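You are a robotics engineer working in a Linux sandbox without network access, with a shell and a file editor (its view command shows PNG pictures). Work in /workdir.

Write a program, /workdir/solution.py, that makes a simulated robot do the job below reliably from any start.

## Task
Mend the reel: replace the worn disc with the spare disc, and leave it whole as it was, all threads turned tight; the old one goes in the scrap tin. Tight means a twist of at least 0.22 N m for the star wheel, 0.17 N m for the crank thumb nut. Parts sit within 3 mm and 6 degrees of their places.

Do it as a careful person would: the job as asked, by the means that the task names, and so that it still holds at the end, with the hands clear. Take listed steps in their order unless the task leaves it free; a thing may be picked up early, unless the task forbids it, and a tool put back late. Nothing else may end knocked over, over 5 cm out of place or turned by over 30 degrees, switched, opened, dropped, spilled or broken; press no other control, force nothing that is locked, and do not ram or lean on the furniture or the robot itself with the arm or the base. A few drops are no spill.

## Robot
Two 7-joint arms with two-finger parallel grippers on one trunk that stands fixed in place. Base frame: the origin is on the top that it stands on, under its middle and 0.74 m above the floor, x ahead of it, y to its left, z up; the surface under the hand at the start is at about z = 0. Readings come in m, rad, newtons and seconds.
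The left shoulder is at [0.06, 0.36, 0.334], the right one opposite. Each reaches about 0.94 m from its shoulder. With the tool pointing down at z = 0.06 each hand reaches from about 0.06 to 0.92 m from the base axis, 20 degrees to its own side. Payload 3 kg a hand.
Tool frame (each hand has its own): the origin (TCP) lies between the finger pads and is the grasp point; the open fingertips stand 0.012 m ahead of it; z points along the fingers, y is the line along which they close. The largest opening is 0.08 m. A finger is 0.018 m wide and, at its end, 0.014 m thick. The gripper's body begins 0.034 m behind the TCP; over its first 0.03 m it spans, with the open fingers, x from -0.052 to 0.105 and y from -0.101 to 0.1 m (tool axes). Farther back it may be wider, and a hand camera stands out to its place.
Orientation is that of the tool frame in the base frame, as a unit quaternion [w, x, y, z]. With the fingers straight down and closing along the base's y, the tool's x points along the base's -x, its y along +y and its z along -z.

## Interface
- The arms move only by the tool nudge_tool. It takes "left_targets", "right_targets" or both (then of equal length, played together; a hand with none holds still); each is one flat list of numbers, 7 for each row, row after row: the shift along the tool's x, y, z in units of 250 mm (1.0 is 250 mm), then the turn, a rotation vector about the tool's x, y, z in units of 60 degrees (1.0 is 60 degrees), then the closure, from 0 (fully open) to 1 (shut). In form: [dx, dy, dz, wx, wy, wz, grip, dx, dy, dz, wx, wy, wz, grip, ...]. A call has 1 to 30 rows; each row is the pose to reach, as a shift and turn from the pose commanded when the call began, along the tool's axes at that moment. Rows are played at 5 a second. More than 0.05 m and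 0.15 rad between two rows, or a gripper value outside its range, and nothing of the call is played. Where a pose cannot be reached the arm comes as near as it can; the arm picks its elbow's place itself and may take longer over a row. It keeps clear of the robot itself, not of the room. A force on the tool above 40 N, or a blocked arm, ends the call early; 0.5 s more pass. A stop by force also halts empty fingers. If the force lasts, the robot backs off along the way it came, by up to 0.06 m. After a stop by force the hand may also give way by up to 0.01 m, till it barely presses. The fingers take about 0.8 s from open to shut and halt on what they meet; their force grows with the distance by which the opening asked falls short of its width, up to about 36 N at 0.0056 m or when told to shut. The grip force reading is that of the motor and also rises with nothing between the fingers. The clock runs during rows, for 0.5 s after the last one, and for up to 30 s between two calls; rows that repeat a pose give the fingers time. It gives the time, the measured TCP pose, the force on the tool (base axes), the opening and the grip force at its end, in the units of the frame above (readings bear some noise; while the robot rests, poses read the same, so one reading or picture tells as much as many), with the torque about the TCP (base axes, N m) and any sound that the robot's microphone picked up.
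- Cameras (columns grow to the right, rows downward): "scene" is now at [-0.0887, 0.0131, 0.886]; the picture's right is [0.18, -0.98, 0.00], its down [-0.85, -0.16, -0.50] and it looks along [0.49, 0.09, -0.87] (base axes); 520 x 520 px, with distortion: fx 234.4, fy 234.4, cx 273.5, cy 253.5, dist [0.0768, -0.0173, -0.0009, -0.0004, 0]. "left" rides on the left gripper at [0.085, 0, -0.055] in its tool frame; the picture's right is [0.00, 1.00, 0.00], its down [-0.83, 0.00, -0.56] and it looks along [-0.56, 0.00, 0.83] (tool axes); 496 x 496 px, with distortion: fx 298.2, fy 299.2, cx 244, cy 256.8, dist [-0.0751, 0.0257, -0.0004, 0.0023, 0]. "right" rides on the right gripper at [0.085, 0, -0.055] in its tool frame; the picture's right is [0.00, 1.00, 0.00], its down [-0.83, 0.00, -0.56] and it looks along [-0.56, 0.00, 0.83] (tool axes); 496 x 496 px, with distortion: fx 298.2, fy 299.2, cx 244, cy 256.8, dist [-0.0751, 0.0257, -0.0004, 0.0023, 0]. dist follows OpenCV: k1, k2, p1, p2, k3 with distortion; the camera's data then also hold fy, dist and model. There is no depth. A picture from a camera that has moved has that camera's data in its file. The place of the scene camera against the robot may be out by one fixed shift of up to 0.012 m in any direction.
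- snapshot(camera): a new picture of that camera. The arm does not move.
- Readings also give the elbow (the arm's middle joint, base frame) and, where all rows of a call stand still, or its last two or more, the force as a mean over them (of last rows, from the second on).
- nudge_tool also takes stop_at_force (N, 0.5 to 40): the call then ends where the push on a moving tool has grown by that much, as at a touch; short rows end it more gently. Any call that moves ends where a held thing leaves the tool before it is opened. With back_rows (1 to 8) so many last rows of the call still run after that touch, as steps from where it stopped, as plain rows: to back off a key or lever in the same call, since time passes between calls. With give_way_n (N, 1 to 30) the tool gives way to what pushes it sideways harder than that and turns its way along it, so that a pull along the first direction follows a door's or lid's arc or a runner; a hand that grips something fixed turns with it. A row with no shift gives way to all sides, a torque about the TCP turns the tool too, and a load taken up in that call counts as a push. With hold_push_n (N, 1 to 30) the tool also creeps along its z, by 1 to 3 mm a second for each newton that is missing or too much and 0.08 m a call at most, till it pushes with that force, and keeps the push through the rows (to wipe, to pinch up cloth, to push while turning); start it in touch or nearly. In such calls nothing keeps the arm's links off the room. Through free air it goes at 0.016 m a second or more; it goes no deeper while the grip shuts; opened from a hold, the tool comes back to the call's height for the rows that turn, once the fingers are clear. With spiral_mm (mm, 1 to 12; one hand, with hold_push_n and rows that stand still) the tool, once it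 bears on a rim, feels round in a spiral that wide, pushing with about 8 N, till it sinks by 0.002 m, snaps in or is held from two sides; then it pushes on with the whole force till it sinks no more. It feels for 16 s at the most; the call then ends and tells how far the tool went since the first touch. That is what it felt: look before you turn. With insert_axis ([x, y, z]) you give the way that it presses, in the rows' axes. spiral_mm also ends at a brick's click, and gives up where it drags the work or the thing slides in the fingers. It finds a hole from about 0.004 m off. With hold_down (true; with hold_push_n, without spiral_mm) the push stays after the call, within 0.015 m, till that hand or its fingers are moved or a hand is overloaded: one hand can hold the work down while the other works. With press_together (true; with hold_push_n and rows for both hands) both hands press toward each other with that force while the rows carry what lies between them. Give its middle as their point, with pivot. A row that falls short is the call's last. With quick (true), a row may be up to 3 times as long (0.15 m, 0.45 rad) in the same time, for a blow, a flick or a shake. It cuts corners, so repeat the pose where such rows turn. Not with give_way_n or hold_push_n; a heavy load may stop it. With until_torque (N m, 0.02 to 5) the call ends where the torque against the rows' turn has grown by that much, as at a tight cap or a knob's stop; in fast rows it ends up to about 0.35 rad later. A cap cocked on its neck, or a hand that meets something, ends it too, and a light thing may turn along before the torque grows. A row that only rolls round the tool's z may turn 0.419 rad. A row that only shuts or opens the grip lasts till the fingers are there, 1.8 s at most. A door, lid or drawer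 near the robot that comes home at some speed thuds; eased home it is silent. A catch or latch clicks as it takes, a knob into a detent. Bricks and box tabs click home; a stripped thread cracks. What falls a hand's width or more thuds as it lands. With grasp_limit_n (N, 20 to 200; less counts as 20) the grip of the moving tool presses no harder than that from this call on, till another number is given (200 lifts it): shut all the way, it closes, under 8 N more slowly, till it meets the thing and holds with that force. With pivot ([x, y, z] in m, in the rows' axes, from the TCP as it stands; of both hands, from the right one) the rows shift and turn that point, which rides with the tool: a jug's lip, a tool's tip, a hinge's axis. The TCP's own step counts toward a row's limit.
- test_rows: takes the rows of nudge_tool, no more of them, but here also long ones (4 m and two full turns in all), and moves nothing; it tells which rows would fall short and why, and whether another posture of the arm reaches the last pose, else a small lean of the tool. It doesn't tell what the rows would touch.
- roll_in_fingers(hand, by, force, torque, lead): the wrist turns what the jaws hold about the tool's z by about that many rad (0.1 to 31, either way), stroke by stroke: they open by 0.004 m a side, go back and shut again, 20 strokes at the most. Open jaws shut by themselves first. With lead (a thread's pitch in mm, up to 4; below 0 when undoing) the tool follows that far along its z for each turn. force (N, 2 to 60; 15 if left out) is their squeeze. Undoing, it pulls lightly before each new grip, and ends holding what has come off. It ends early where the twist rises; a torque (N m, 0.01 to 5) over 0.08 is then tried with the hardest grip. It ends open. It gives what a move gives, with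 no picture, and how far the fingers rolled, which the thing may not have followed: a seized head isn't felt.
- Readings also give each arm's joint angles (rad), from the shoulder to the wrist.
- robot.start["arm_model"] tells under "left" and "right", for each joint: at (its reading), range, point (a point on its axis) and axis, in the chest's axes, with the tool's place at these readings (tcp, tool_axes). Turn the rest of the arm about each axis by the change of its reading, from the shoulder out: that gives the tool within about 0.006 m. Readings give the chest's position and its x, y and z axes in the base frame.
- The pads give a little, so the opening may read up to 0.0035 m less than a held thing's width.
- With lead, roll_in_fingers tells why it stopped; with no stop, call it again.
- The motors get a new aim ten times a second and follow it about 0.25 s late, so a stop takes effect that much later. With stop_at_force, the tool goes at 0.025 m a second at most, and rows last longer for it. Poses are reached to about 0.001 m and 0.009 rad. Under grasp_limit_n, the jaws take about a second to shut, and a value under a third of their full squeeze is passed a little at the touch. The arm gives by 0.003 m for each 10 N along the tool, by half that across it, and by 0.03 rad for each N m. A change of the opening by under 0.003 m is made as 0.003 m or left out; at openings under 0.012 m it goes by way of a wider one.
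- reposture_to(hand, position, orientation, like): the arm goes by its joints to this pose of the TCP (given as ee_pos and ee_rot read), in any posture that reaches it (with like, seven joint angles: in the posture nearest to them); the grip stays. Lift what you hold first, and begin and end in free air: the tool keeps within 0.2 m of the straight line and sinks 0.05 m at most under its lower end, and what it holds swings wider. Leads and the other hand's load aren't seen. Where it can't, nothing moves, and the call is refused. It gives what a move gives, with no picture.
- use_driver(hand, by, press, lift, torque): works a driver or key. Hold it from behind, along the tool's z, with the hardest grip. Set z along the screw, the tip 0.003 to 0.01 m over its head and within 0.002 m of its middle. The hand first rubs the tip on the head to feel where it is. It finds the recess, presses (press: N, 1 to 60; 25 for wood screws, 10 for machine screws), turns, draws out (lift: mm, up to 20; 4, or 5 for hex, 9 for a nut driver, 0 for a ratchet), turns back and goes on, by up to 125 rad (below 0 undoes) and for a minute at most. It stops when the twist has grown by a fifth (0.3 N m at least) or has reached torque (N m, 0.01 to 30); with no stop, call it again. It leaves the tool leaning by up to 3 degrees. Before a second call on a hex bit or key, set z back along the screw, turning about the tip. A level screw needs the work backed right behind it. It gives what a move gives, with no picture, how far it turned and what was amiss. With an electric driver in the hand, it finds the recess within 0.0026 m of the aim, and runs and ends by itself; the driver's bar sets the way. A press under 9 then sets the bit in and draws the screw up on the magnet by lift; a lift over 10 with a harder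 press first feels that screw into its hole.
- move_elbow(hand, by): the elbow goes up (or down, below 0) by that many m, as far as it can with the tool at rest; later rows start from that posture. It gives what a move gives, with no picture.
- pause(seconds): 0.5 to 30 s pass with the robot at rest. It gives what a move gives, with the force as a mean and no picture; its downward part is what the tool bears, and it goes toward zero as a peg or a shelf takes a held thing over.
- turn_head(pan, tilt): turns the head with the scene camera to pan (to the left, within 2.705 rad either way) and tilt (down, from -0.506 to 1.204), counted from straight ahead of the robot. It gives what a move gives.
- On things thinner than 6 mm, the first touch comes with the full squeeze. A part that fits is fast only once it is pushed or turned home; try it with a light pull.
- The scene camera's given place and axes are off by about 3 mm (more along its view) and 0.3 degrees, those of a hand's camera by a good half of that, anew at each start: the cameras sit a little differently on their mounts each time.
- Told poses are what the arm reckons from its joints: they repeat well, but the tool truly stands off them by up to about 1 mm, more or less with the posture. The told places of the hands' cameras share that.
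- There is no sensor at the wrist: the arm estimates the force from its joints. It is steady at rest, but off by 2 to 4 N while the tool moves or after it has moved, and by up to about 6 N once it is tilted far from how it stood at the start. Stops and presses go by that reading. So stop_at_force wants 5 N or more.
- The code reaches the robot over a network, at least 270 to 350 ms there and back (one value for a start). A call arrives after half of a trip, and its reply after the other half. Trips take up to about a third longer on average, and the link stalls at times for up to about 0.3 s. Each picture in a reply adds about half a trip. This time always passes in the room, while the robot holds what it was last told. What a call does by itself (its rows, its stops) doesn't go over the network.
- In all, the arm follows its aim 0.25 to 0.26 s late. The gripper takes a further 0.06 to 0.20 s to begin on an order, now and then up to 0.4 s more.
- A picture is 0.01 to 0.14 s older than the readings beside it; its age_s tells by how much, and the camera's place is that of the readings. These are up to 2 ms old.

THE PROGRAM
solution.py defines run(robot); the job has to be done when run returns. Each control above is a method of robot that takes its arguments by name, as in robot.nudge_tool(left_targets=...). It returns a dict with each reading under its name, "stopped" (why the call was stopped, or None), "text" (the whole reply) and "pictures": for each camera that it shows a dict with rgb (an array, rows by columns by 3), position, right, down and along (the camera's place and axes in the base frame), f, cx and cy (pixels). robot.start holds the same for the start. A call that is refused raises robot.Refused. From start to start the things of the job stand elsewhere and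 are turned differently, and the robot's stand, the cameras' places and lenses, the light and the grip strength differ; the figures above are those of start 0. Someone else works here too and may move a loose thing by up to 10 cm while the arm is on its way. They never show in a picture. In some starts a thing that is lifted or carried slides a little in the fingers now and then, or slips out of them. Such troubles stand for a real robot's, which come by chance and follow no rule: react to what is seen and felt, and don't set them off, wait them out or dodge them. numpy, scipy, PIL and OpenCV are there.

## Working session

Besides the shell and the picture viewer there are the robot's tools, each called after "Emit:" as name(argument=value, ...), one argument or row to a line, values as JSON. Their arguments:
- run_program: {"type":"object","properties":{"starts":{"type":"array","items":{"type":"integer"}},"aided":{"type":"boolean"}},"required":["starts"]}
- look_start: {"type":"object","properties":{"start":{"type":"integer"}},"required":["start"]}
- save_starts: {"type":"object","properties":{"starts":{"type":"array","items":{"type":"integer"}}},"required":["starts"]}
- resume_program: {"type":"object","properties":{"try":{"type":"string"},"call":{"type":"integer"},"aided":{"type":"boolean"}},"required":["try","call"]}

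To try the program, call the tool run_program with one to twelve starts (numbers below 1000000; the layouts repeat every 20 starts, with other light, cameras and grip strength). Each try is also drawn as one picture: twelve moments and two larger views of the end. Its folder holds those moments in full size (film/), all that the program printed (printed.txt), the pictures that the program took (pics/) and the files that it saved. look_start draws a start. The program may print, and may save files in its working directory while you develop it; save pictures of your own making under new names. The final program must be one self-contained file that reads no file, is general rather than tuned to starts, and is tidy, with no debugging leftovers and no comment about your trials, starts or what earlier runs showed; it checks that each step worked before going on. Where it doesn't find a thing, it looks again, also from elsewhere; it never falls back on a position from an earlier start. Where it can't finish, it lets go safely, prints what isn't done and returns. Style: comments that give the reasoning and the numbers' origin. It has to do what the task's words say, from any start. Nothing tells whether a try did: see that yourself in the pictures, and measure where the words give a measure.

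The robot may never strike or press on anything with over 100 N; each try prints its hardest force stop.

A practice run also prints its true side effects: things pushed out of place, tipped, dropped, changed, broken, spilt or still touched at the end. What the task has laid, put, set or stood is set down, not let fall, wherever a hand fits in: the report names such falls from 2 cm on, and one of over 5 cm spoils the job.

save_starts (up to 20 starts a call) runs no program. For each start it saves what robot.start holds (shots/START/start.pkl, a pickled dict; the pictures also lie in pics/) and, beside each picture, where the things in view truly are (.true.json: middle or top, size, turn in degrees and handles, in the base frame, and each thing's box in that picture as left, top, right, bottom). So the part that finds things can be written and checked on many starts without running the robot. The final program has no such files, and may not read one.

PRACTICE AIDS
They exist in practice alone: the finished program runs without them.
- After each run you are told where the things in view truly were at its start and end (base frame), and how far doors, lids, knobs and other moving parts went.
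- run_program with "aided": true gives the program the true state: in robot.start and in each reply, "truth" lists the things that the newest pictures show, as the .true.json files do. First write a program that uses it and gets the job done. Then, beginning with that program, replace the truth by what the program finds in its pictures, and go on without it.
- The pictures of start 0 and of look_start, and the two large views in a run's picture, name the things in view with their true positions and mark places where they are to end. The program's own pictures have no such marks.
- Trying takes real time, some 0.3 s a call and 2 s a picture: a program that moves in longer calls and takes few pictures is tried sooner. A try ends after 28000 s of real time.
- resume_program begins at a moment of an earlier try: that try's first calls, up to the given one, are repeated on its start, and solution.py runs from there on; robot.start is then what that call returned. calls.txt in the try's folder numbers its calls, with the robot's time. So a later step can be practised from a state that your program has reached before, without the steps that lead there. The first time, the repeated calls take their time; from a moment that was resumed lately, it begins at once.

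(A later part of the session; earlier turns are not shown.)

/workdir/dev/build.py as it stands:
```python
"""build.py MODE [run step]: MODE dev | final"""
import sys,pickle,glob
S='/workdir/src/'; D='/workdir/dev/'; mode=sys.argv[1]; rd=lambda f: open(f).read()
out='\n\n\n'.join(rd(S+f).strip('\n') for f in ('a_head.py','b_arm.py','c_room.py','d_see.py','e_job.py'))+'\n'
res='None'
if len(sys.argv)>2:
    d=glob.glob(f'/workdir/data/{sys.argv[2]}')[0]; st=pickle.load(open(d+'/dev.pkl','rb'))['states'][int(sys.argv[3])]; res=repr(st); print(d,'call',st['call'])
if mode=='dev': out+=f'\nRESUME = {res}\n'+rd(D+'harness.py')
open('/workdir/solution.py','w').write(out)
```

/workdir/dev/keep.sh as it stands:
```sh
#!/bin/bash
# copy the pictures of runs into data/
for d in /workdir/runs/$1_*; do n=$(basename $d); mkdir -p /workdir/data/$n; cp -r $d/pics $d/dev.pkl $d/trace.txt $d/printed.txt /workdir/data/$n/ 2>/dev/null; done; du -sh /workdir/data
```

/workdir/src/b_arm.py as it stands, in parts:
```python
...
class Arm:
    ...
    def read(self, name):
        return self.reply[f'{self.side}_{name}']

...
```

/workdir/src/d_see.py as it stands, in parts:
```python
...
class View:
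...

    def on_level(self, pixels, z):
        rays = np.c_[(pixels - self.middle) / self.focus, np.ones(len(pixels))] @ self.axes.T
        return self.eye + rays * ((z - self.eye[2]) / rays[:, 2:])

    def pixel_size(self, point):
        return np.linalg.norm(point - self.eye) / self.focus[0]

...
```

```bash
cd /workdir && python - <<'EOF'
s=open('src/d_see.py').read()
i=s.index('    def on_level'); j=s.index('    def pixel_size'); open('src/d_see.py','w').write(s[:i]+s[j:])
EOF
python dev/build.py dev
```

```text
(no output)
```

Emit:
run_program(
  starts=[40,41,45,55],
  aided=true,
)

```text
start 40: the program ran to its end; ended at 1384 s after 690 calls; force stops 0; side effects: none; picture: runs/031_start40/film.png
truly, at the start (base frame, m): spare disc middle [0.291, -0.066, 0.005], turned 71.0 degrees; drag cover middle [0.352, 0.1, 0.115], turned -90.0 degrees; reel crank middle [0.352, 0.087, 0.18], turned -90.0 degrees; star wheel middle [0.352, 0.098, 0.154], turned -90.0 degrees; crank thumb nut middle [0.352, 0.1, 0.177], turned -90.0 degrees; troll scrap top [0.417, -0.176, 0.004], turned -106.0 degrees; leaflet middle [0.576, 0.19, 0.133], turned -92.0 degrees
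truly, at the end (base frame, m): drag cover middle [0.352, 0.1, 0.115], turned -90.0 degrees; spacer sleeve middle [0.352, 0.1, 0.141], turned -81.0 degrees; reel crank middle [0.352, 0.087, 0.18], turned -90.0 degrees; star wheel middle [0.35, 0.101, 0.154], turned 141.0 degrees; crank thumb nut middle [0.352, 0.1, 0.177], turned -3.0 degrees; worn disc middle [0.415, -0.177, 0.009], turned 143.0 degrees; troll scrap top [0.417, -0.176, 0.004], turned -106.0 degrees; scrap tin middle [0.417, -0.176, 0.014], turned -106.0 degrees; leaflet middle [0.576, 0.19, 0.133], turned -92.0 degrees
    anywhere leaflet snap 1 [0.55, 0.53, 0.28] [ 0.19 -0.32] err [14.   6.2  0. ] 0.2 tilt None
    find leaflet snap 2 score 0.57 moved [-16.5  -5.6] -0.4 err [-2.5  0.5  0. ] -0.2 tilt 0
    anywhere reel snap 3 [0.35, 0.14, 0.13] [-0.16 -0.39] err [1.1 0.  0. ] 0.3 tilt 0
    anywhere scrap tin snap 6 [0.63, 0.29, 0.25] [ 0.17 -0.47] err [-1.6  0.2  0. ] -1.0 tilt None
    anywhere spare disc snap 8 [0.65, 0.2, 0.2] [0.1 0.1] err [-1.1 -0.5  0. ] -0.0 tilt 0
shifts [[-0.5, -0.1, -1.2], [-0.2, -0.7, -0.5], [-0.5, 0.1, -1.1], [-0.3, 0.0, -0.6], [-0.7, -0.3, -0.9], [0.0, -0.6, -0.9], [-0.7, -0.4, -0.8], [-0.7, 0.5, -1.0], [-0.2, 0.0, -0.6]] shaft [351.   100.42   0.  ] crank -90.1 {'spare disc': 'err [-0.9  0.   0. ] -0.0 tilt 0'}
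star wheel tight: 0.40 N m
thumb nut tight: 0.31 N m
The reel is mended, and the worn disc is in the tin.
END ['15 None None c681 t1372 sp6'] calls 690 t 1384.3 cpu 42 elbow y -0.381 shaft [351.66  99.83] low {'thumb nut': 0.33, 'crank': 0.44, 'scrap tin': 0.47, 'spare disc': 0.43, 'star wheel': 0.35, 'sleeve': 0.35, 'cover': 0.43, 'pressure plate': 0.56, 'worn disc': 0.59}

start 41: the program ran to its end; ended at 2027 s after 842 calls; force stops 0; side effects: none; picture: runs/031_start41/film.png
truly, at the start (base frame, m): spare disc middle [0.777, -0.142, 0.005], turned -66.0 degrees; drag cover middle [0.55, 0.002, 0.115], turned 0.0 degrees; spacer sleeve middle [0.55, 0.002, 0.141], turned 0.0 degrees; reel crank middle [0.563, 0.002, 0.18], turned 0.0 degrees; star wheel middle [0.552, 0.002, 0.154], turned 0.0 degrees; crank thumb nut middle [0.55, 0.002, 0.177], turned 0.0 degrees; troll scrap top [0.703, 0.055, 0.004], turned -143.0 degrees; leaflet middle [0.547, 0.297, 0.133], turned -3.0 degrees
truly, at the end (base frame, m): spare disc middle [0.551, 0.002, 0.1], turned -114.0 degrees; drag cover middle [0.55, 0.003, 0.115], turned -9.0 degrees; spacer sleeve middle [0.55, 0.002, 0.141], turned 158.0 degrees; reel crank middle [0.284, -0.076, 0.011], turned -126.0 degrees; star wheel middle [0.549, 0.0, 0.157], turned -120.0 degrees; crank thumb nut middle [0.603, -0.098, 0.008], turned 131.0 degrees; worn disc middle [0.703, 0.056, 0.009], turned 82.0 degrees; troll scrap top [0.703, 0.055, 0.004], turned -143.0 degrees; leaflet middle [0.547, 0.297, 0.133], turned -3.0 degrees; scrap tin middle [0.703, 0.055, 0.014], turned -143.0 degrees
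rr [455.9 126.6   2. ] -110.7 tilt 94
    anywhere crank snap 109 [0.34, 0.3, 0.3] [-0.45  0.01] err [435.9  77.6   2. ] 166.3 tilt 94
    find crank snap 110 score 0.22 moved [ 0.8 -2. ] -0.6 err [436.7  75.6   2. ] 165.6 tilt 94
Setback: the crank is nowhere to be seen
  at 15 fit crank c580 t1177 sp3 call 765
    anywhere crank snap 112 [0.23, 0.22, 0.22] [-0.15  0.01] true [ 0.29134732 -0.06588729 -0.002     ]
    anywhere crank snap 113 [0.28, 0.25, 0.24] [-0.01 -0.23] err [-12.9  13.1   2. ] 1.0 tilt 94
    find crank snap 114 score 0.22 moved [ 4.3 -8.5] -11.5 err [-8.6  4.6  2. ] -10.5 tilt 94
    anywhere crank snap 115 [0.27, 0.26, 0.23] [-0.17 -0.11] true [ 0.29134732 -0.06588729 -0.002     ]
    anywhere crank snap 116 [0.29, 0.27, 0.25] [-0.21 -0.02] err [-19.4  -2.1   2. ] 178.2 tilt 94
    find crank snap 117 score 0.21 moved [ -6.1 -11.3] -3.1 err [-25.5 -13.4   2. ] 175.1 tilt 94
    anywhere crank snap 118 [0.27, 0.27, 0.27] [ 0.41 -0.44] true [ 0.29134732 -0.06588729 -0.002     ]
    anywhere crank snap 119 [0.3, 0.29, 0.29] [-0.28  0.01] err [242.6 178.9   2. ] 128.5 tilt 94
  recovered 802 {'reel crank': ([0.284, -0.076, 0.011], 94)}
Setback: the hand cannot get at the crank
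  at 16 fit crank c802 t1928 sp8 call 803
    find crank snap 121 score 0.06 moved [10.7 19. ] -10.8 err [242.3 199.5   2. ] 113.3 tilt 94
  recovered 810 {'reel crank': ([0.284, -0.076, 0.011], 94)}
Setback: the hand cannot get at the crank
  at 17 fit crank c810 t1937 sp8 call 810
    find crank snap 123 score 0.06 moved [14.7 18. ] -13.2 err [242.3 200.9   2. ] 112.9 tilt 94
    find crank snap 124 score 0.29 moved [ 1.7 -0.7] -0.5 err [229.4 182.2   2. ] 125.6 tilt 94
    anywhere crank snap 125 [0.28, 0.28, 0.25] [ 0.   -0.21] true [ 0.29134732 -0.06588729 -0.002     ]
    anywhere crank snap 126 [0.28, 0.28, 0.22] [-0.16 -0.09] err [457.3  87.2   2. ] -23.6 tilt 94
    find crank snap 127 score 0.20 moved [-9.1 -2.4] 8.0 err [448.2  84.8   2. ] -15.6 tilt 94
    anywhere crank snap 128 [0.29, 0.28, 0.27] [-0.25  0.01] err [299.2 177.5   2. ] -55.4 tilt 94
  recovered 835 {'reel crank': ([0.284, -0.076, 0.011], 94)}
Stopped, as the hand cannot get at the crank. Not in place: crank, thumb nut.
END ['18 fit crank c835 t2023 sp8'] calls 837 t 2026.5 cpu 525 elbow y -0.4051 shaft [550.36   1.9 ] low {'thumb nut': 0.34, 'crank': 0.24, 'scrap tin': 0.44, 'spare disc': 0.41, 'star wheel': 0.35, 'sleeve': 0.3, 'cover': 0.51, 'pressure plate': 0.54, 'worn disc': 0.58}

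start 45: the program ran to its end; ended at 40 s after 15 calls; force stops 0; side effects: none; picture: runs/031_start45/film.png
truly, at the start (base frame, m): spare disc middle [0.283, -0.096, 0.005], turned 169.0 degrees; drag cover middle [0.352, 0.1, 0.115], turned -90.0 degrees; reel crank middle [0.352, 0.087, 0.18], turned -90.0 degrees; star wheel middle [0.352, 0.098, 0.154], turned -90.0 degrees; crank thumb nut middle [0.352, 0.1, 0.177], turned -90.0 degrees; troll scrap top [0.424, -0.036, 0.004], turned -97.0 degrees; leaflet middle [0.65, 0.019, 0.133], turned -96.0 degrees; scrap tin middle [0.424, -0.036, 0.014], turned -97.0 degrees
truly, at the end (base frame, m): spare disc middle [0.283, -0.096, 0.005], turned 169.0 degrees; drag cover middle [0.352, 0.1, 0.115], turned -90.0 degrees; reel crank middle [0.352, 0.087, 0.18], turned -90.0 degrees; star wheel middle [0.352, 0.098, 0.154], turned -90.0 degrees; crank thumb nut middle [0.352, 0.1, 0.177], turned -90.0 degrees; troll scrap top [0.424, -0.036, 0.004], turned -97.0 degrees; scrap tin middle [0.424, -0.036, 0.014], turned -97.0 degrees; leaflet middle [0.65, 0.019, 0.133], turned -96.0 degrees
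    anywhere leaflet snap 1 [0.63, 0.33, 0.32] [ 0.33 -0.27] err [10.   2.3  0. ] -0.1 tilt 0
    find leaflet snap 2 score 0.59 moved [-9.6  0. ] 0.2 err [0.4 2.3 0. ] 0.1 tilt 0
    anywhere reel snap 3 [0.35, 0.16, 0.15] [-0.21 -0.43] err [3.  1.2 0. ] 0.0 tilt 0
Stopped, as the hand cannot get over the bench. Not in place: worn disc, spare disc, pressure plate, cover, sleeve, star wheel, crank, thumb nut.
END [] calls 15 t 40.3 cpu 15 elbow y -0.347 shaft [355.   101.15] low {'thumb nut': 0.33, 'crank': 0.49}

start 55: the program ran to its end; ended at 1416 s after 709 calls; force stops 0; side effects: none; picture: runs/031_start55/film.png
truly, at the start (base frame, m): spare disc middle [0.667, 0.029, 0.005], turned 87.0 degrees; drag cover middle [0.55, 0.002, 0.115], turned 0.0 degrees; spacer sleeve middle [0.55, 0.002, 0.141], turned 0.0 degrees; reel crank middle [0.563, 0.002, 0.18], turned 0.0 degrees; star wheel middle [0.552, 0.002, 0.154], turned 0.0 degrees; crank thumb nut middle [0.55, 0.002, 0.177], turned 0.0 degrees; troll scrap top [0.601, -0.104, 0.004], turned -156.0 degrees; leaflet middle [0.589, 0.256, 0.133], turned -16.0 degrees; scrap tin middle [0.601, -0.104, 0.014], turned -156.0 degrees
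truly, at the end (base frame, m): spare disc middle [0.549, 0.003, 0.101], turned -113.0 degrees; drag cover middle [0.55, 0.002, 0.115], turned 0.0 degrees; spacer sleeve middle [0.551, 0.002, 0.141], turned 66.0 degrees; reel crank middle [0.563, 0.002, 0.18], turned 0.0 degrees; star wheel middle [0.548, 0.002, 0.154], turned -169.0 degrees; crank thumb nut middle [0.55, 0.002, 0.177], turned 77.0 degrees; worn disc middle [0.596, -0.095, 0.009], turned 159.0 degrees; troll scrap top [0.601, -0.104, 0.004], turned -156.0 degrees; scrap tin middle [0.601, -0.104, 0.014], turned -156.0 degrees; leaflet middle [0.589, 0.256, 0.133], turned -16.0 degrees
    anywhere leaflet snap 1 [0.62, 0.61, 0.29] [ 0.35 -0.38] err [ 0.1 -0.4  0. ] -0.0 tilt None
    find leaflet snap 2 score 0.73 moved [ 0.2 -0.8] 0.0 err [ 0.3 -1.3  0. ] -0.0 tilt 0
    anywhere reel snap 3 [0.34, 0.13, 0.11] [-0.24 -0.41] err [-0.   1.4  0. ] 0.2 tilt 0
    anywhere scrap tin snap 6 [0.57, 0.37, 0.23] [ 0.24 -0.45] err [-1.4 -0.6  0. ] -0.6 tilt None
    anywhere spare disc snap 8 [0.58, 0.58, 0.19] [0.13 0.05] err [ 0.1 -1.1  0. ] 0.0 tilt 0
shifts [[-1.3, -0.5, -0.6], [-1.4, -0.9, 0.0], [-0.9, -0.3, -0.8], [-1.6, -0.4, -0.5], [-1.2, -0.8, -0.7], [-1.2, -0.2, -0.8], [-1.5, -0.3, -0.4], [-0.7, -0.3, -0.7], [-1.1, -0.3, -0.6]] shaft [550.13   1.86   0.  ] crank -0.2 {'spare disc': 'err [ 0.1 -1.1  0. ] 0.0 tilt 0'}
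  REFUSED reposture_to it found no way there; nothing moved
  REFUSED reposture_to it found no way there; nothing moved
  REFUSED reposture_to it found no way there; nothing moved
star wheel tight: 0.59 N m
thumb nut tight: 0.30 N m
The reel is mended, and the worn disc is in the tin.
END ['15 None None c697 t1404 sp5'] calls 706 t 1415.7 cpu 38 elbow y -0.383 shaft [550.15   1.52] low {'thumb nut': 0.34, 'crank': 0.38, 'scrap tin': 0.46, 'spare disc': 0.39, 'star wheel': 0.33, 'sleeve': 0.46, 'cover': 0.45, 'pressure plate': 0.61, 'worn disc': 0.57}
```

```bash
cd /workdir && dev/keep.sh 031; head -40 data/031_start41/printed.txt | cut -c1-200; echo; cat data/031_start45/trace.txt | cut -c1-260
```

```text
197M	/workdir/data
    anywhere leaflet snap 1 [0.53, 0.53, 0.52] [ 0.26 -0.37] err [18.7 -1.2  0. ] 0.1 tilt None
    find leaflet snap 2 score 0.67 moved [-16.7  -1.6] 0.2 err [ 2.1 -2.8  0. ] 0.3 tilt 0
    anywhere reel snap 3 [0.32, 0.15, 0.15] [-0.27 -0.42] err [-0.2  1.6  0. ] 0.1 tilt 0
    anywhere scrap tin snap 6 [0.41, 0.4, 0.25] [ 0.08 -0.45] err [-1.4 -2.1  0. ] 0.4 tilt None
    anywhere spare disc snap 8 [0.59, 0.59, 0.16] [0.15 0.04] err [ 0.9 -1.3  0. ] -0.0 tilt 0
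shifts [[-2.2, -2.2, 1.4], [-2.1, -2.4, 1.6], [-2.1, -2.1, 1.0], [-2.0, -2.3, 1.6], [-2.3, -2.2, 1.6], [-2.1, -2.2, 1.4], [-2.0, -1.8, 1.8], [-2.2, -2.0, 1.3], [-2.1, -2.4, 1.6]] shaft [549.21   1.76 
  REFUSED reposture_to it found no way there; nothing moved
  REFUSED reposture_to it found no way there; nothing moved
  REFUSED reposture_to it found no way there; nothing moved
  REFUSED reposture_to it found no way there; nothing moved
  REFUSED reposture_to it found no way there; nothing moved
Setback: a part slipped out of the fingers
  at 10 fit pressure plate c345 t774 sp1 call 358
    anywhere pressure plate snap 42 [0.57, 0.22, 0.22] [ 0.51 -0.42] err [ 0.  -1.5  0. ] -0.0 tilt 0
  recovered 374 {}
star wheel tight: 0.34 N m
Setback: the crank does not go down the shaft
  at 15 fit crank c580 t1177 sp3 call 612
    find scrap tin snap 68 score 0.17 moved [6.7 9.6] 22.7 err [5.7 8.3 0. ] 22.4 tilt None
    anywhere scrap tin snap 69 [0.22, 0.18, 0.18] [ 0.01 -0.21] true [0.703 0.055 0.   ]
    anywhere scrap tin snap 70 [0.28, 0.22, 0.19] [ 0.26 -0.22] true [0.703 0.055 0.   ]
    anywhere scrap tin snap 71 [0.67, 0.67, 0.29] [-0.06 -0.48] err [-0.7 -1.2  0. ] -0.5 tilt None
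    find scrap tin snap 72 score 0.17 moved [4.1 9.9] 17.7 err [3.4 8.7 0. ] 17.2 tilt None
    anywhere scrap tin snap 73 [0.43, 0.24, 0.23] [ 0.16 -0.44] err [ 3.2 -2.1  0. ] -1.0 tilt None
    find scrap tin snap 74 score 0.14 moved [ 2.7 10.3] 17.7 err [5.9 8.2 0. ] 16.7 tilt None
    anywhere scrap tin snap 75 [0.6, 0.34, 0.26] [-0.09 -0.48] err [ 0.3 -1.2  0. ] 0.9 tilt None
    find scrap tin snap 76 score 0.19 moved [3.4 8.1] 16.2 err [3.7 6.9 0. ] 17.1 tilt None
    anywhere scrap tin snap 77 [0.25, 0.25, 0.25] [ 0.16 -0.36] true [0.703 0.055 0.   ]
    anywhere scrap tin snap 78 [0.38, 0.26, 0.25] [-0.04 -0.42] true [0.703 0.055 0.   ]
Setback: a part slipped out of the fingers
  at 15 fit crank c580 t1177 sp3 call 649
    anywhere scrap tin snap 80 [0.49, 0.32, 0.2] [ 0.11 -0.44] err [-0.8 -1.   0. ] -0.2 tilt None
    anywhere crank snap 82 [0.25, 0.24, 0.22] [-0.16 -0.05] true [ 0.29134732 -0.06588729 -0.002     ]
    anywhere crank snap 83 [0.23, 0.23, 0.21] [-0.11 -0.05] true [ 0.29134732 -0.06588729 -0.002     ]
    anywhere crank snap 84 [0.28, 0.28, 0.25] [-0.16 -0.12] err [451.8  85.9   2. ] -19.8 tilt 94
    find crank snap 85 score 0.20 moved [-5.1 -1.9] 4.0 err [446.7  84.    2. ] -15.8 tilt 94
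    anywhere crank snap 86 [0.32, 0.32, 0.27] [-0.21 -0.04] err [-20.8  -2.9   2. ] 177.6 tilt 94
    find crank snap 87 score 0.21 moved [-4.2 -9.7] -2.3 err [-25.  -12.6   2. ] 175.3 tilt 94
    anywhere crank snap 88 [0.28, 0.27, 0.25] [ 0.06 -0.26] true [ 0.29134732 -0.06588729 -0.002     ]
    anywhere crank snap 89 [0.26, 0.26, 0.23] [-0.29  0.02] true [ 0.29134732 -0.06588729 -0.002     ]

1 t3 survey/survey/move p 509.8 -165.1 379.8 h 180.0 F -0.6 0.0 0.3 Tz 0.02 w 79.9 ff 0.1  
2 survey/survey/look snapshot 1
    anywhere leaflet snap 1 [0.63, 0.33, 0.32] [ 0.33 -0.27] err [10.   2.3  0. ] -0.1 tilt 0
3 t14 look_down/look_from/go_over/swing/swing p 620.2 21.3 526.8 h 0.1 F -1.7 2.3 -0.4 Tz -0.11 w 79.9 ff 0.0 q 0.65 0.10 0.03 1.61 -0.44 0.99 -2.31  
4 find_leaflet/look_down/look_from/go_over/can_reach test_rows every row is in reach
5 survey/find_leaflet/look_down/look_from/look snapshot 2
    find leaflet snap 2 score 0.59 moved [-9.6  0. ] 0.2 err [0.4 2.3 0. ] 0.1 tilt 0
6 t18 look_down/look_from/go_over/swing/swing p 345.0 129.5 386.9 h -60.1 F -1.3 1.1 0.3 Tz -0.05 w 79.9 ff 0.0 q 1.13 0.25 0.09 1.60 -0.47 1.68 -0.83  
7 look_down/look_from/go_over/can_reach test_rows every row is in reach
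8 look_down/look_from/look snapshot 3
    anywhere reel snap 3 [0.35, 0.16, 0.15] [-0.21 -0.43] err [3.  1.2 0. ] 0.0 tilt 0
9 t28 find_shaft/look_from/go_over/swing/swing p 355.2 101.2 406.6 h 180.1 F 0.2 0.3 -0.8 Tz -0.11 w 79.9 ff 0.1 q 0.91 0.20 -0.08 1.62 0.44 1.74 0.80  
10 t32 find_shaft/look_from/go_over/swing/swing p 315.2 100.7 340.4 h -0.0 F 0.0 0.8 1.3 Tz -0.06 w 79.9 ff 0.1 q 1.15 -0.15 0.05 2.31 -0.72 0.89 -1.50  
11 survey/find_shaft/look_from/go_over/can_reach test_rows every row is in reach
12 t34 survey/find_shaft/look_from/move p 315.1 101.1 236.9 h -0.0 F -0.2 2.1 1.6 Tz -0.14 w 79.9 ff 0.0  
13 survey/survey/find_shaft/look_from/look snapshot 4
    find thumb nut snap 4 score 0.33 moved [-3.1  0.3] 0.0 err [-0.1  1.5  0. ] 0.0 tilt 0
    find crank snap 4 score 0.49 moved [ 0.2 -1.9] -90.1 err [0.  0.1 0. ] -0.1 tilt 0
14 t37 look_from/go_over/rise/move p 315.1 100.8 340.4 h -0.0 F -1.0 1.2 -0.4 Tz 0.0 w 79.9 ff 0.0 q 1.11 -0.15 0.09 2.30 -0.72 0.89 -1.51  
15 t40 give_up/get_clear/feel p 315.1 100.9 340.1 h -0.0 F -1.0 1.1 -0.3 Tz 0.01 w 79.9 ff 0.0  
```

```bash
cd /workdir && grep -n -A45 'STEP 12 fit star' data/031_start41/trace.txt | cut -c1-200 | head -5; sed -n '/STEP 1[23] fit crank/,/anywhere crank/p' data/031_start41/trace.txt | cut -c1-220 | head -80
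```

```text
(no output)
```

```bash
cd /workdir && sed -n '/STEP 15 fit crank/,/anywhere crank/p' data/031_start41/trace.txt | cut -c1-250 | head -110
```

```text
STEP 15 fit crank c580 t1177 sp3 shaft [550.36   1.9 ]
581 t1179 pick_up/go_over/rise/move p 550.9 7.9 342.0 h 185.8 F 1.1 -0.7 0.0 Tz 0.22 w 76.5 ff 0.1 q 0.96 0.20 -0.34 1.80 0.08 1.16 0.49  
582 t1181 get/pick_up/go_over/swing/swing p 499.6 -141.5 340.1 h 199.7 F 0.2 -0.8 -0.6 Tz 0.16 w 76.5 ff 0.1 q 0.46 -0.17 0.00 2.25 -0.00 1.07 0.12  
583 fit/get/pick_up/go_over/can_reach test_rows every row is in reach
584 t1183 fit/get/pick_up/jaws p 499.6 -141.5 340.1 h 199.7 F 0.3 -0.8 -0.7 Tz 0.17 w 36.4 ff 0.1  
585 t1186 fit/get/pick_up/move p 499.4 -140.7 62.9 h 199.7 F 0.7 -1.3 -0.6 Tz 0.18 w 36.4 ff 0.0  
586 fit/get/pick_up/sight/look snapshot 64
    find crank snap 64 score 0.57 moved [-0.1  0.3] 0.6 err [ 0.5 -0.9  0. ] 0.3 tilt 0
587 t1188 fit/get/pick_up/steer p 499.4 -140.8 48.6 h 200.3 F -0.2 -2.2 -0.4 Tz 0.3 w 36.4 ff 0.0  
588 t1191 fit/get/pick_up/feel p 499.1 -140.6 13.2 h 200.3 F 1.0 -1.1 0.1 Tz 0.2 w 36.4 ff 0.1  
589 fit/get/pick_up/sight/look snapshot 65
    find crank snap 65 score 0.46 moved [0.4 0.3] 0.0 err [ 0.9 -0.6  0. ] 0.3 tilt 0
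590 t1193 get/pick_up/close_on/jaws p 499.1 -140.6 13.4 h 200.3 F 1.1 -1.1 0.1 Tz 0.19 w 21.6 ff 35.1  
591 fit/get/pick_up/off_in_grip/look snapshot 66
    find crank snap 66 score 0.47 moved [0.6 0.1] 0.0 err [-0.1  0.2  0. ] 0.3 tilt 0
592 t1195 fit/get/pick_up/move p 499.0 -140.4 54.0 h 200.3 F 1.4 -1.6 -1.2 Tz 0.11 w 21.6 ff 34.4  
593 t1198 go_to_reel/go_over/rise/move p 499.1 -140.7 340.5 h 200.3 F 0.4 -0.3 -0.9 Tz 0.03 w 21.6 ff 35.0 q 0.42 -0.17 0.04 2.25 0.01 1.07 0.10  
594 t1202 offer/go_to_reel/go_over/swing/swing p 550.6 1.7 339.9 h -0.5 F -1.1 -1.3 -0.1 Tz 0.16 w 21.6 ff 35.1 q 0.60 0.18 0.04 1.82 -0.00 1.14 -2.50  
595 fit/offer/go_to_reel/go_over/can_reach test_rows every row is in reach
596 t1204 fit/offer/move p 551.2 1.7 203.1 h 0.0 F 0.1 -0.6 -1.1 Tz 0.27 w 21.3 ff 34.4  
597 fit/offer/off_in_grip/look snapshot 67
    find crank snap 67 score 0.24 moved [0.9 0. ] -0.4 err [ 3.4 -0.3  2.7] -0.4 tilt 0
598 t1208 fit/slide_on/lower/feel p 551.4 2.3 190.9 h 0.0 F 1.6 -1.7 0.3 Tz 0.3 w 21.3 ff 34.9 l changed by as much as was asked; the commanded pose now lies on the row's line, as far along as the tool got 
599 t1209 fit/slide_on/lower/feel p 552.2 1.6 184.2 h 0.0 F 2.6 -2.9 0.9 Tz 0.18 w 21.3 ff 35.2 l changed by as much as was asked; the commanded pose now lies on the row's line, as far along as the tool got 
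600 t1212 fit/slide_on/spiral p 552.7 1.7 178.1 h 0.0 F 0.5 -1.9 0.3 Tz 0.17 w 21.3 ff 34.9 2 (right hand): it sank and bears again, or is held from two sides; the commanded pose is now the measured one 
601 t1214 fit/slide_on/lower/feel p 552.9 1.8 178.1 h 0.0 F 0.5 -1.3 0.2 Tz 0.18 w 21.3 ff 34.8 l changed by as much as was asked; the commanded pose now lies on the row's line, as far along as the tool got 
602 t1215 fit/slide_on/lower/feel p 553.0 1.8 178.1 h 0.0 F 0.3 -1.5 0.2 Tz 0.17 w 21.3 ff 35.3 l changed by as much as was asked; the commanded pose now lies on the row's line, as far along as the tool got 
603 t1220 fit/slide_on/spiral p 552.7 1.4 178.1 h 0.0 F 0.6 -0.5 0.6 Tz 0.13 w 21.3 ff 35.3 2 (right hand): it sank and bears again, or is held from two sides; the commanded pose is now the measured one 
604 t1221 fit/slide_on/lower/feel p 552.7 1.4 178.1 h 0.0 F -0.2 -1.5 0.5 Tz 0.12 w 21.3 ff 34.9 l changed by as much as was asked; the commanded pose now lies on the row's line, as far along as the tool got 
605 t1223 fit/slide_on/lower/feel p 552.7 1.5 178.1 h 0.0 F -0.4 -1.6 0.3 Tz 0.16 w 21.3 ff 35.2 l changed by as much as was asked; the commanded pose now lies on the row's line, as far along as the tool got 
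606 t1235 fit/slide_on/spiral p 553.7 1.6 178.5 h 0.5 F -1.9 -2.7 0.3 Tz 0.21 w 21.3 ff 34.6 2 (right hand): it sank and bears again, or is held from two sides; the commanded pose is now the measured one 
607 t1236 fit/slide_on/lower/feel p 553.7 2.0 178.5 h 0.5 F -1.3 -1.8 -0.4 Tz 0.19 w 21.3 ff 34.7 l changed by as much as was asked; the commanded pose now lies on the row's line, as far along as the tool got 
608 t1237 fit/slide_on/lower/feel p 553.7 1.9 178.5 h 0.5 F -1.4 -2.1 -0.2 Tz 0.2 w 21.3 ff 34.9 l changed by as much as was asked; the commanded pose now lies on the row's line, as far along as the tool got 
609 t1242 fit/slide_on/spiral p 552.4 1.1 178.4 h 0.0 F 0.3 -1.0 -1.2 Tz 0.17 w 21.3 ff 34.7 2 (right hand): it sank and bears again, or is held from two sides; the commanded pose is now the measured one 
610 t1243 fit/slide_on/lower/feel p 552.4 1.1 178.4 h 0.0 F -0.4 -1.6 -0.9 Tz 0.15 w 21.3 ff 34.7 l changed by as much as was asked; the commanded pose now lies on the row's line, as far along as the tool got 
611 t1244 fit/slide_on/lower/feel p 552.4 1.1 178.4 h 0.0 F -0.6 -1.8 -0.8 Tz 0.14 w 21.3 ff 34.6 l changed by as much as was asked; the commanded pose now lies on the row's line, as far along as the tool got 
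612 t1250 fit/slide_on/spiral p 553.5 1.1 178.2 h 0.1 F -0.4 -1.3 1.0 Tz 0.27 w 21.3 ff 35.2 2 (right hand): it sank and bears again, or is held from two sides; the commanded pose is now the measured one 
TROUBLE the crank does not go down the shaft
613 t1253 recover/get_clear/lift_off/feel p 553.3 1.1 203.6 h 0.1 F 1.1 -0.3 -1.4 Tz 0.11 w 21.3 ff 35.3  
614 t1257 recover/recover/get_clear/feel p 553.8 1.0 263.5 h 0.1 F -0.6 -0.8 -1.7 Tz 0.18 w 21.3 ff 35.4  
615 t1258 look_from/go_over/rise/move p 552.9 1.1 340.0 h 0.1 F 0.5 -0.6 0.6 Tz -0.12 w 21.3 ff 34.6 q 0.55 0.18 0.09 1.83 -0.02 1.13 -2.50  
616 t1260 look_down/look_from/go_over/swing/swing p 662.0 54.0 347.0 h 0.0 F 0.5 -3.1 -0.8 Tz 0.24 w 21.3 ff 34.5 q 0.66 0.35 -0.01 1.72 -0.57 0.66 -2.11  
617 take_stock/look_down/look_from/go_over/can_reach test_rows every row is in reach
618 recover/take_stock/look_down/look_from/look snapshot 68
    find scrap tin snap 68 score 0.17 moved [6.7 9.6] 22.7 err [5.7 8.3 0. ] 22.4 tilt None
    find thumb nut snap 68 score 0.79 moved [0.4 0.4] 0.0 err [-0.2  0.   0. ] -0.0 tilt 0
619 t1262 look_down/look_from/go_over/swing/swing p 662.5 53.3 387.1 h -0.1 F 0.5 -2.3 0.3 Tz 0.2 w 21.3 ff 34.7 q 0.64 0.31 0.01 1.67 -0.53 0.74 -2.17  
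620 search/look_down/look_from/go_over/can_reach test_rows every row is in reach
621 take_stock/search/look_down/look_from/look snapshot 69
    anywhere scrap tin snap 69 [0.22, 0.18, 0.18] [ 0.01 -0.21] true [0.703 0.055 0.   ]
622 t1272 look_down/look_from/go_over/swing/swing p 720.3 -0.2 386.4 h 0.0 F 0.0 -1.9 0.5 Tz 0.25 w 21.3 ff 34.7 q 0.54 0.37 0.00 1.61 -0.46 0.70 -2.32  
623 search/look_down/look_from/go_over/can_reach test_rows every row is in reach
624 take_stock/search/look_down/look_from/look snapshot 70
    anywhere scrap tin snap 70 [0.28, 0.22, 0.19] [ 0.26 -0.22] true [0.703 0.055 0.   ]
625 t1282 look_down/look_from/go_over/swing/swing p 500.2 34.0 386.4 h -59.9 F 0.2 -1.0 -1.0 Tz 0.07 w 21.3 ff 35.0 q 0.91 0.22 -0.00 1.67 -0.55 1.51 -1.07  
626 search/look_down/look_from/go_over/can_reach test_rows every row is in reach
627 take_stock/search/look_down/look_from/look snapshot 71
    anywhere scrap tin snap 71 [0.67, 0.67, 0.29] [-0.06 -0.48] err [-0.7 -1.2  0. ] -0.5 tilt None
628 t1292 look_down/look_from/go_over/swing/swing p 662.7 53.5 346.5 h -0.1 F -0.1 -2.1 0.3 Tz 0.31 w 21.3 ff 34.9 q 0.61 0.35 0.04 1.72 -0.60 0.67 -2.09  
629 search/look_down/look_from/go_over/can_reach test_rows every row is in reach
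630 take_stock/search/look_down/look_from/look snapshot 72
    find scrap tin snap 72 score 0.17 moved [4.1 9.9] 17.7 err [3.4 8.7 0. ] 17.2 tilt None
631 t1296 look_down/look_from/go_over/swing/swing p 725.5 219.9 387.2 h 30.1 F -0.3 -1.9 0.4 Tz 0.26 w 21.3 ff 34.8 q 0.72 1.00 0.04 0.59 -0.18 0.98 -2.88  
632 search/look_down/look_from/go_over/can_reach test_rows every row is in reach
633 take_stock/search/look_down/look_from/look snapshot 73
    anywhere scrap tin snap 73 [0.43, 0.24, 0.23] [ 0.16 -0.44] err [ 3.2 -2.1  0. ] -1.0 tilt None
634 t1306 look_down/look_from/go_over/swing/swing p 666.3 52.9 346.8 h 0.1 F -0.1 0.6 -0.9 Tz 0.03 w 21.3 ff 35.1 q 0.62 0.36 0.02 1.71 -0.57 0.67 -2.12  
635 search/look_down/look_from/go_over/can_reach test_rows every row is in reach
636 take_stock/search/look_down/look_from/look snapshot 74
    find scrap tin snap 74 score 0.14 moved [ 2.7 10.3] 17.7 err [5.9 8.2 0. ] 16.7 tilt None
637 t1308 look_down/look_from/go_over/swing/swing p 480.0 239.9 386.4 h 0.0 F 1.3 -2.3 1.1 Tz 0.21 w 21.3 ff 34.8 q 1.04 0.40 0.03 1.50 -0.62 1.03 -1.81  
638 search/look_down/look_from/go_over/can_reach test_rows every row is in reach
639 take_stock/search/look_down/look_from/look snapshot 75
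    anywhere scrap tin snap 75 [0.6, 0.34, 0.26] [-0.09 -0.48] err [ 0.3 -1.2  0. ] 0.9 tilt None
640 t1317 look_down/look_from/go_over/swing/swing p 663.4 52.8 346.2 h -0.0 F -0.1 -2.1 0.1 Tz 0.18 w 21.3 ff 35.1 q 0.63 0.35 0.01 1.71 -0.58 0.67 -2.12  
641 search/look_down/look_from/go_over/can_reach test_rows every row is in reach
642 take_stock/search/look_down/look_from/look snapshot 76
    find scrap tin snap 76 score 0.19 moved [3.4 8.1] 16.2 err [3.7 6.9 0. ] 17.1 tilt None
643 t1320 look_down/look_from/go_over/swing/swing p 739.9 -204.9 386.4 h -59.8 F 0.9 -1.3 -0.6 Tz 0.08 w 21.3 ff 35.0 q 0.36 0.38 0.01 1.49 -0.63 1.24 -1.53  
644 search/look_down/look_from/go_over/can_reach test_rows every row is in reach
645 take_stock/search/look_down/look_from/look snapshot 77
    anywhere scrap tin snap 77 [0.25, 0.25, 0.25] [ 0.16 -0.36] true [0.703 0.055 0.   ]
646 t1331 look_down/look_from/go_over/swing/swing p 554.2 -259.7 386.3 h 150.1 F -0.6 -0.2 -1.3 Tz 0.1 w 21.3 ff 34.1 q 0.08 0.15 -0.02 1.72 0.32 1.77 0.57  
647 search/look_down/look_from/go_over/can_reach test_rows every row is in reach
648 take_stock/search/look_down/look_from/look snapshot 78
    anywhere scrap tin snap 78 [0.38, 0.26, 0.25] [-0.04 -0.42] true [0.703 0.055 0.   ]
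649 t1341 look_down/look_from/go_over/swing/swing p 347.4 7.8 385.6 h 226.8 F -1.5 2.0 -0.9 Tz 0.28 w 0.0 ff 24.2 q 0.83 0.11 0.06 1.76 0.04 1.86 0.07 stopped (right hand): the held thing left the tool; the commanded pose is now the measured one 
TROUBLE a part slipped out of the fingers
650 t1342 recover/get_clear/let_go/jaws p 351.4 5.4 385.5 h 226.3 F 0.4 -0.1 -0.7 Tz 0.05 w 36.0 ff 0.2  
651 t1343 recover/recover/get_clear/feel p 351.0 5.4 386.4 h 226.3 F 0.1 0.0 -0.9 Tz 0.08 w 36.0 ff 0.1  
652 t1346 look_down/look_from/go_over/swing/swing p 602.9 -58.5 346.7 h 270.0 F 0.5 -1.1 -0.5 Tz 0.06 w 36.0 ff 0.0 q 0.65 0.45 0.01 1.42 -0.46 1.66 -0.86  
653 take_stock/look_down/look_from/go_over/can_reach test_rows every row is in reach
654 recover/take_stock/look_down/look_from/look snapshot 79
    find thumb nut snap 79 score 0.65 moved [ 0.  -0.9] 0.0 err [-0.2 -0.9  0. ] -0.0 tilt 0
655 t1350 look_down/look_from/go_over/swing/swing p 662.6 53.8 386.7 h 0.2 F 1.2 -2.0 -0.2 Tz 0.29 w 36.0 ff 0.1 q 0.62 0.32 0.04 1.67 -0.55 0.74 -2.16  
656 search/look_down/look_from/go_over/can_reach test_rows every row is in reach
657 take_stock/search/look_down/look_from/look snapshot 80
    anywhere scrap tin snap 80 [0.49, 0.32, 0.2] [ 0.11 -0.44] err [-0.8 -1.   0. ] -0.2 tilt None
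658 t1359 look_down/look_from/go_over/swing/swing p 667.8 74.1 340.4 h -30.2 F -0.3 -1.1 0.1 Tz 0.16 w 36.0 ff 0.0 q 0.73 0.54 0.01 1.38 -0.65 1.11 -1.61  
659 search/look_down/look_from/go_over/can_reach test_rows every row is in reach
660 t1361 search/look_down/look_from/move p 668.2 74.5 206.9 h -30.0 F 0.2 -1.5 0.8 Tz 0.12 w 36.0 ff 0.1  
661 take_stock/search/look_down/look_from/look snapshot 81
    find scrap tin snap 81 score 0.44 moved [4.  0.6] 0.5 err [ 3.2 -0.4  0. ] 0.3 tilt None
662 t1364 look_from/go_over/rise/move p 668.2 74.3 340.0 h -30.0 F -1.2 -2.5 -1.1 Tz 0.24 w 36.0 ff 0.0 q 0.72 0.54 0.03 1.38 -0.65 1.11 -1.61  
663 t1366 look_down/look_from/go_over/swing/swing p 342.1 42.9 387.1 h -89.9 F 0.1 -0.6 -1.2 Tz 0.15 w 36.0 ff 0.0 q 0.95 0.13 0.14 1.74 -0.29 1.80 -0.46  
664 search/look_down/look_from/go_over/can_reach test_rows every row is in reach
665 take_stock/search/look_down/look_from/look snapshot 82
    anywhere crank snap 82 [0.25, 0.24, 0.22] [-0.16 -0.05] true [ 0.29134732 -0.06588729 -0.002     ]
```

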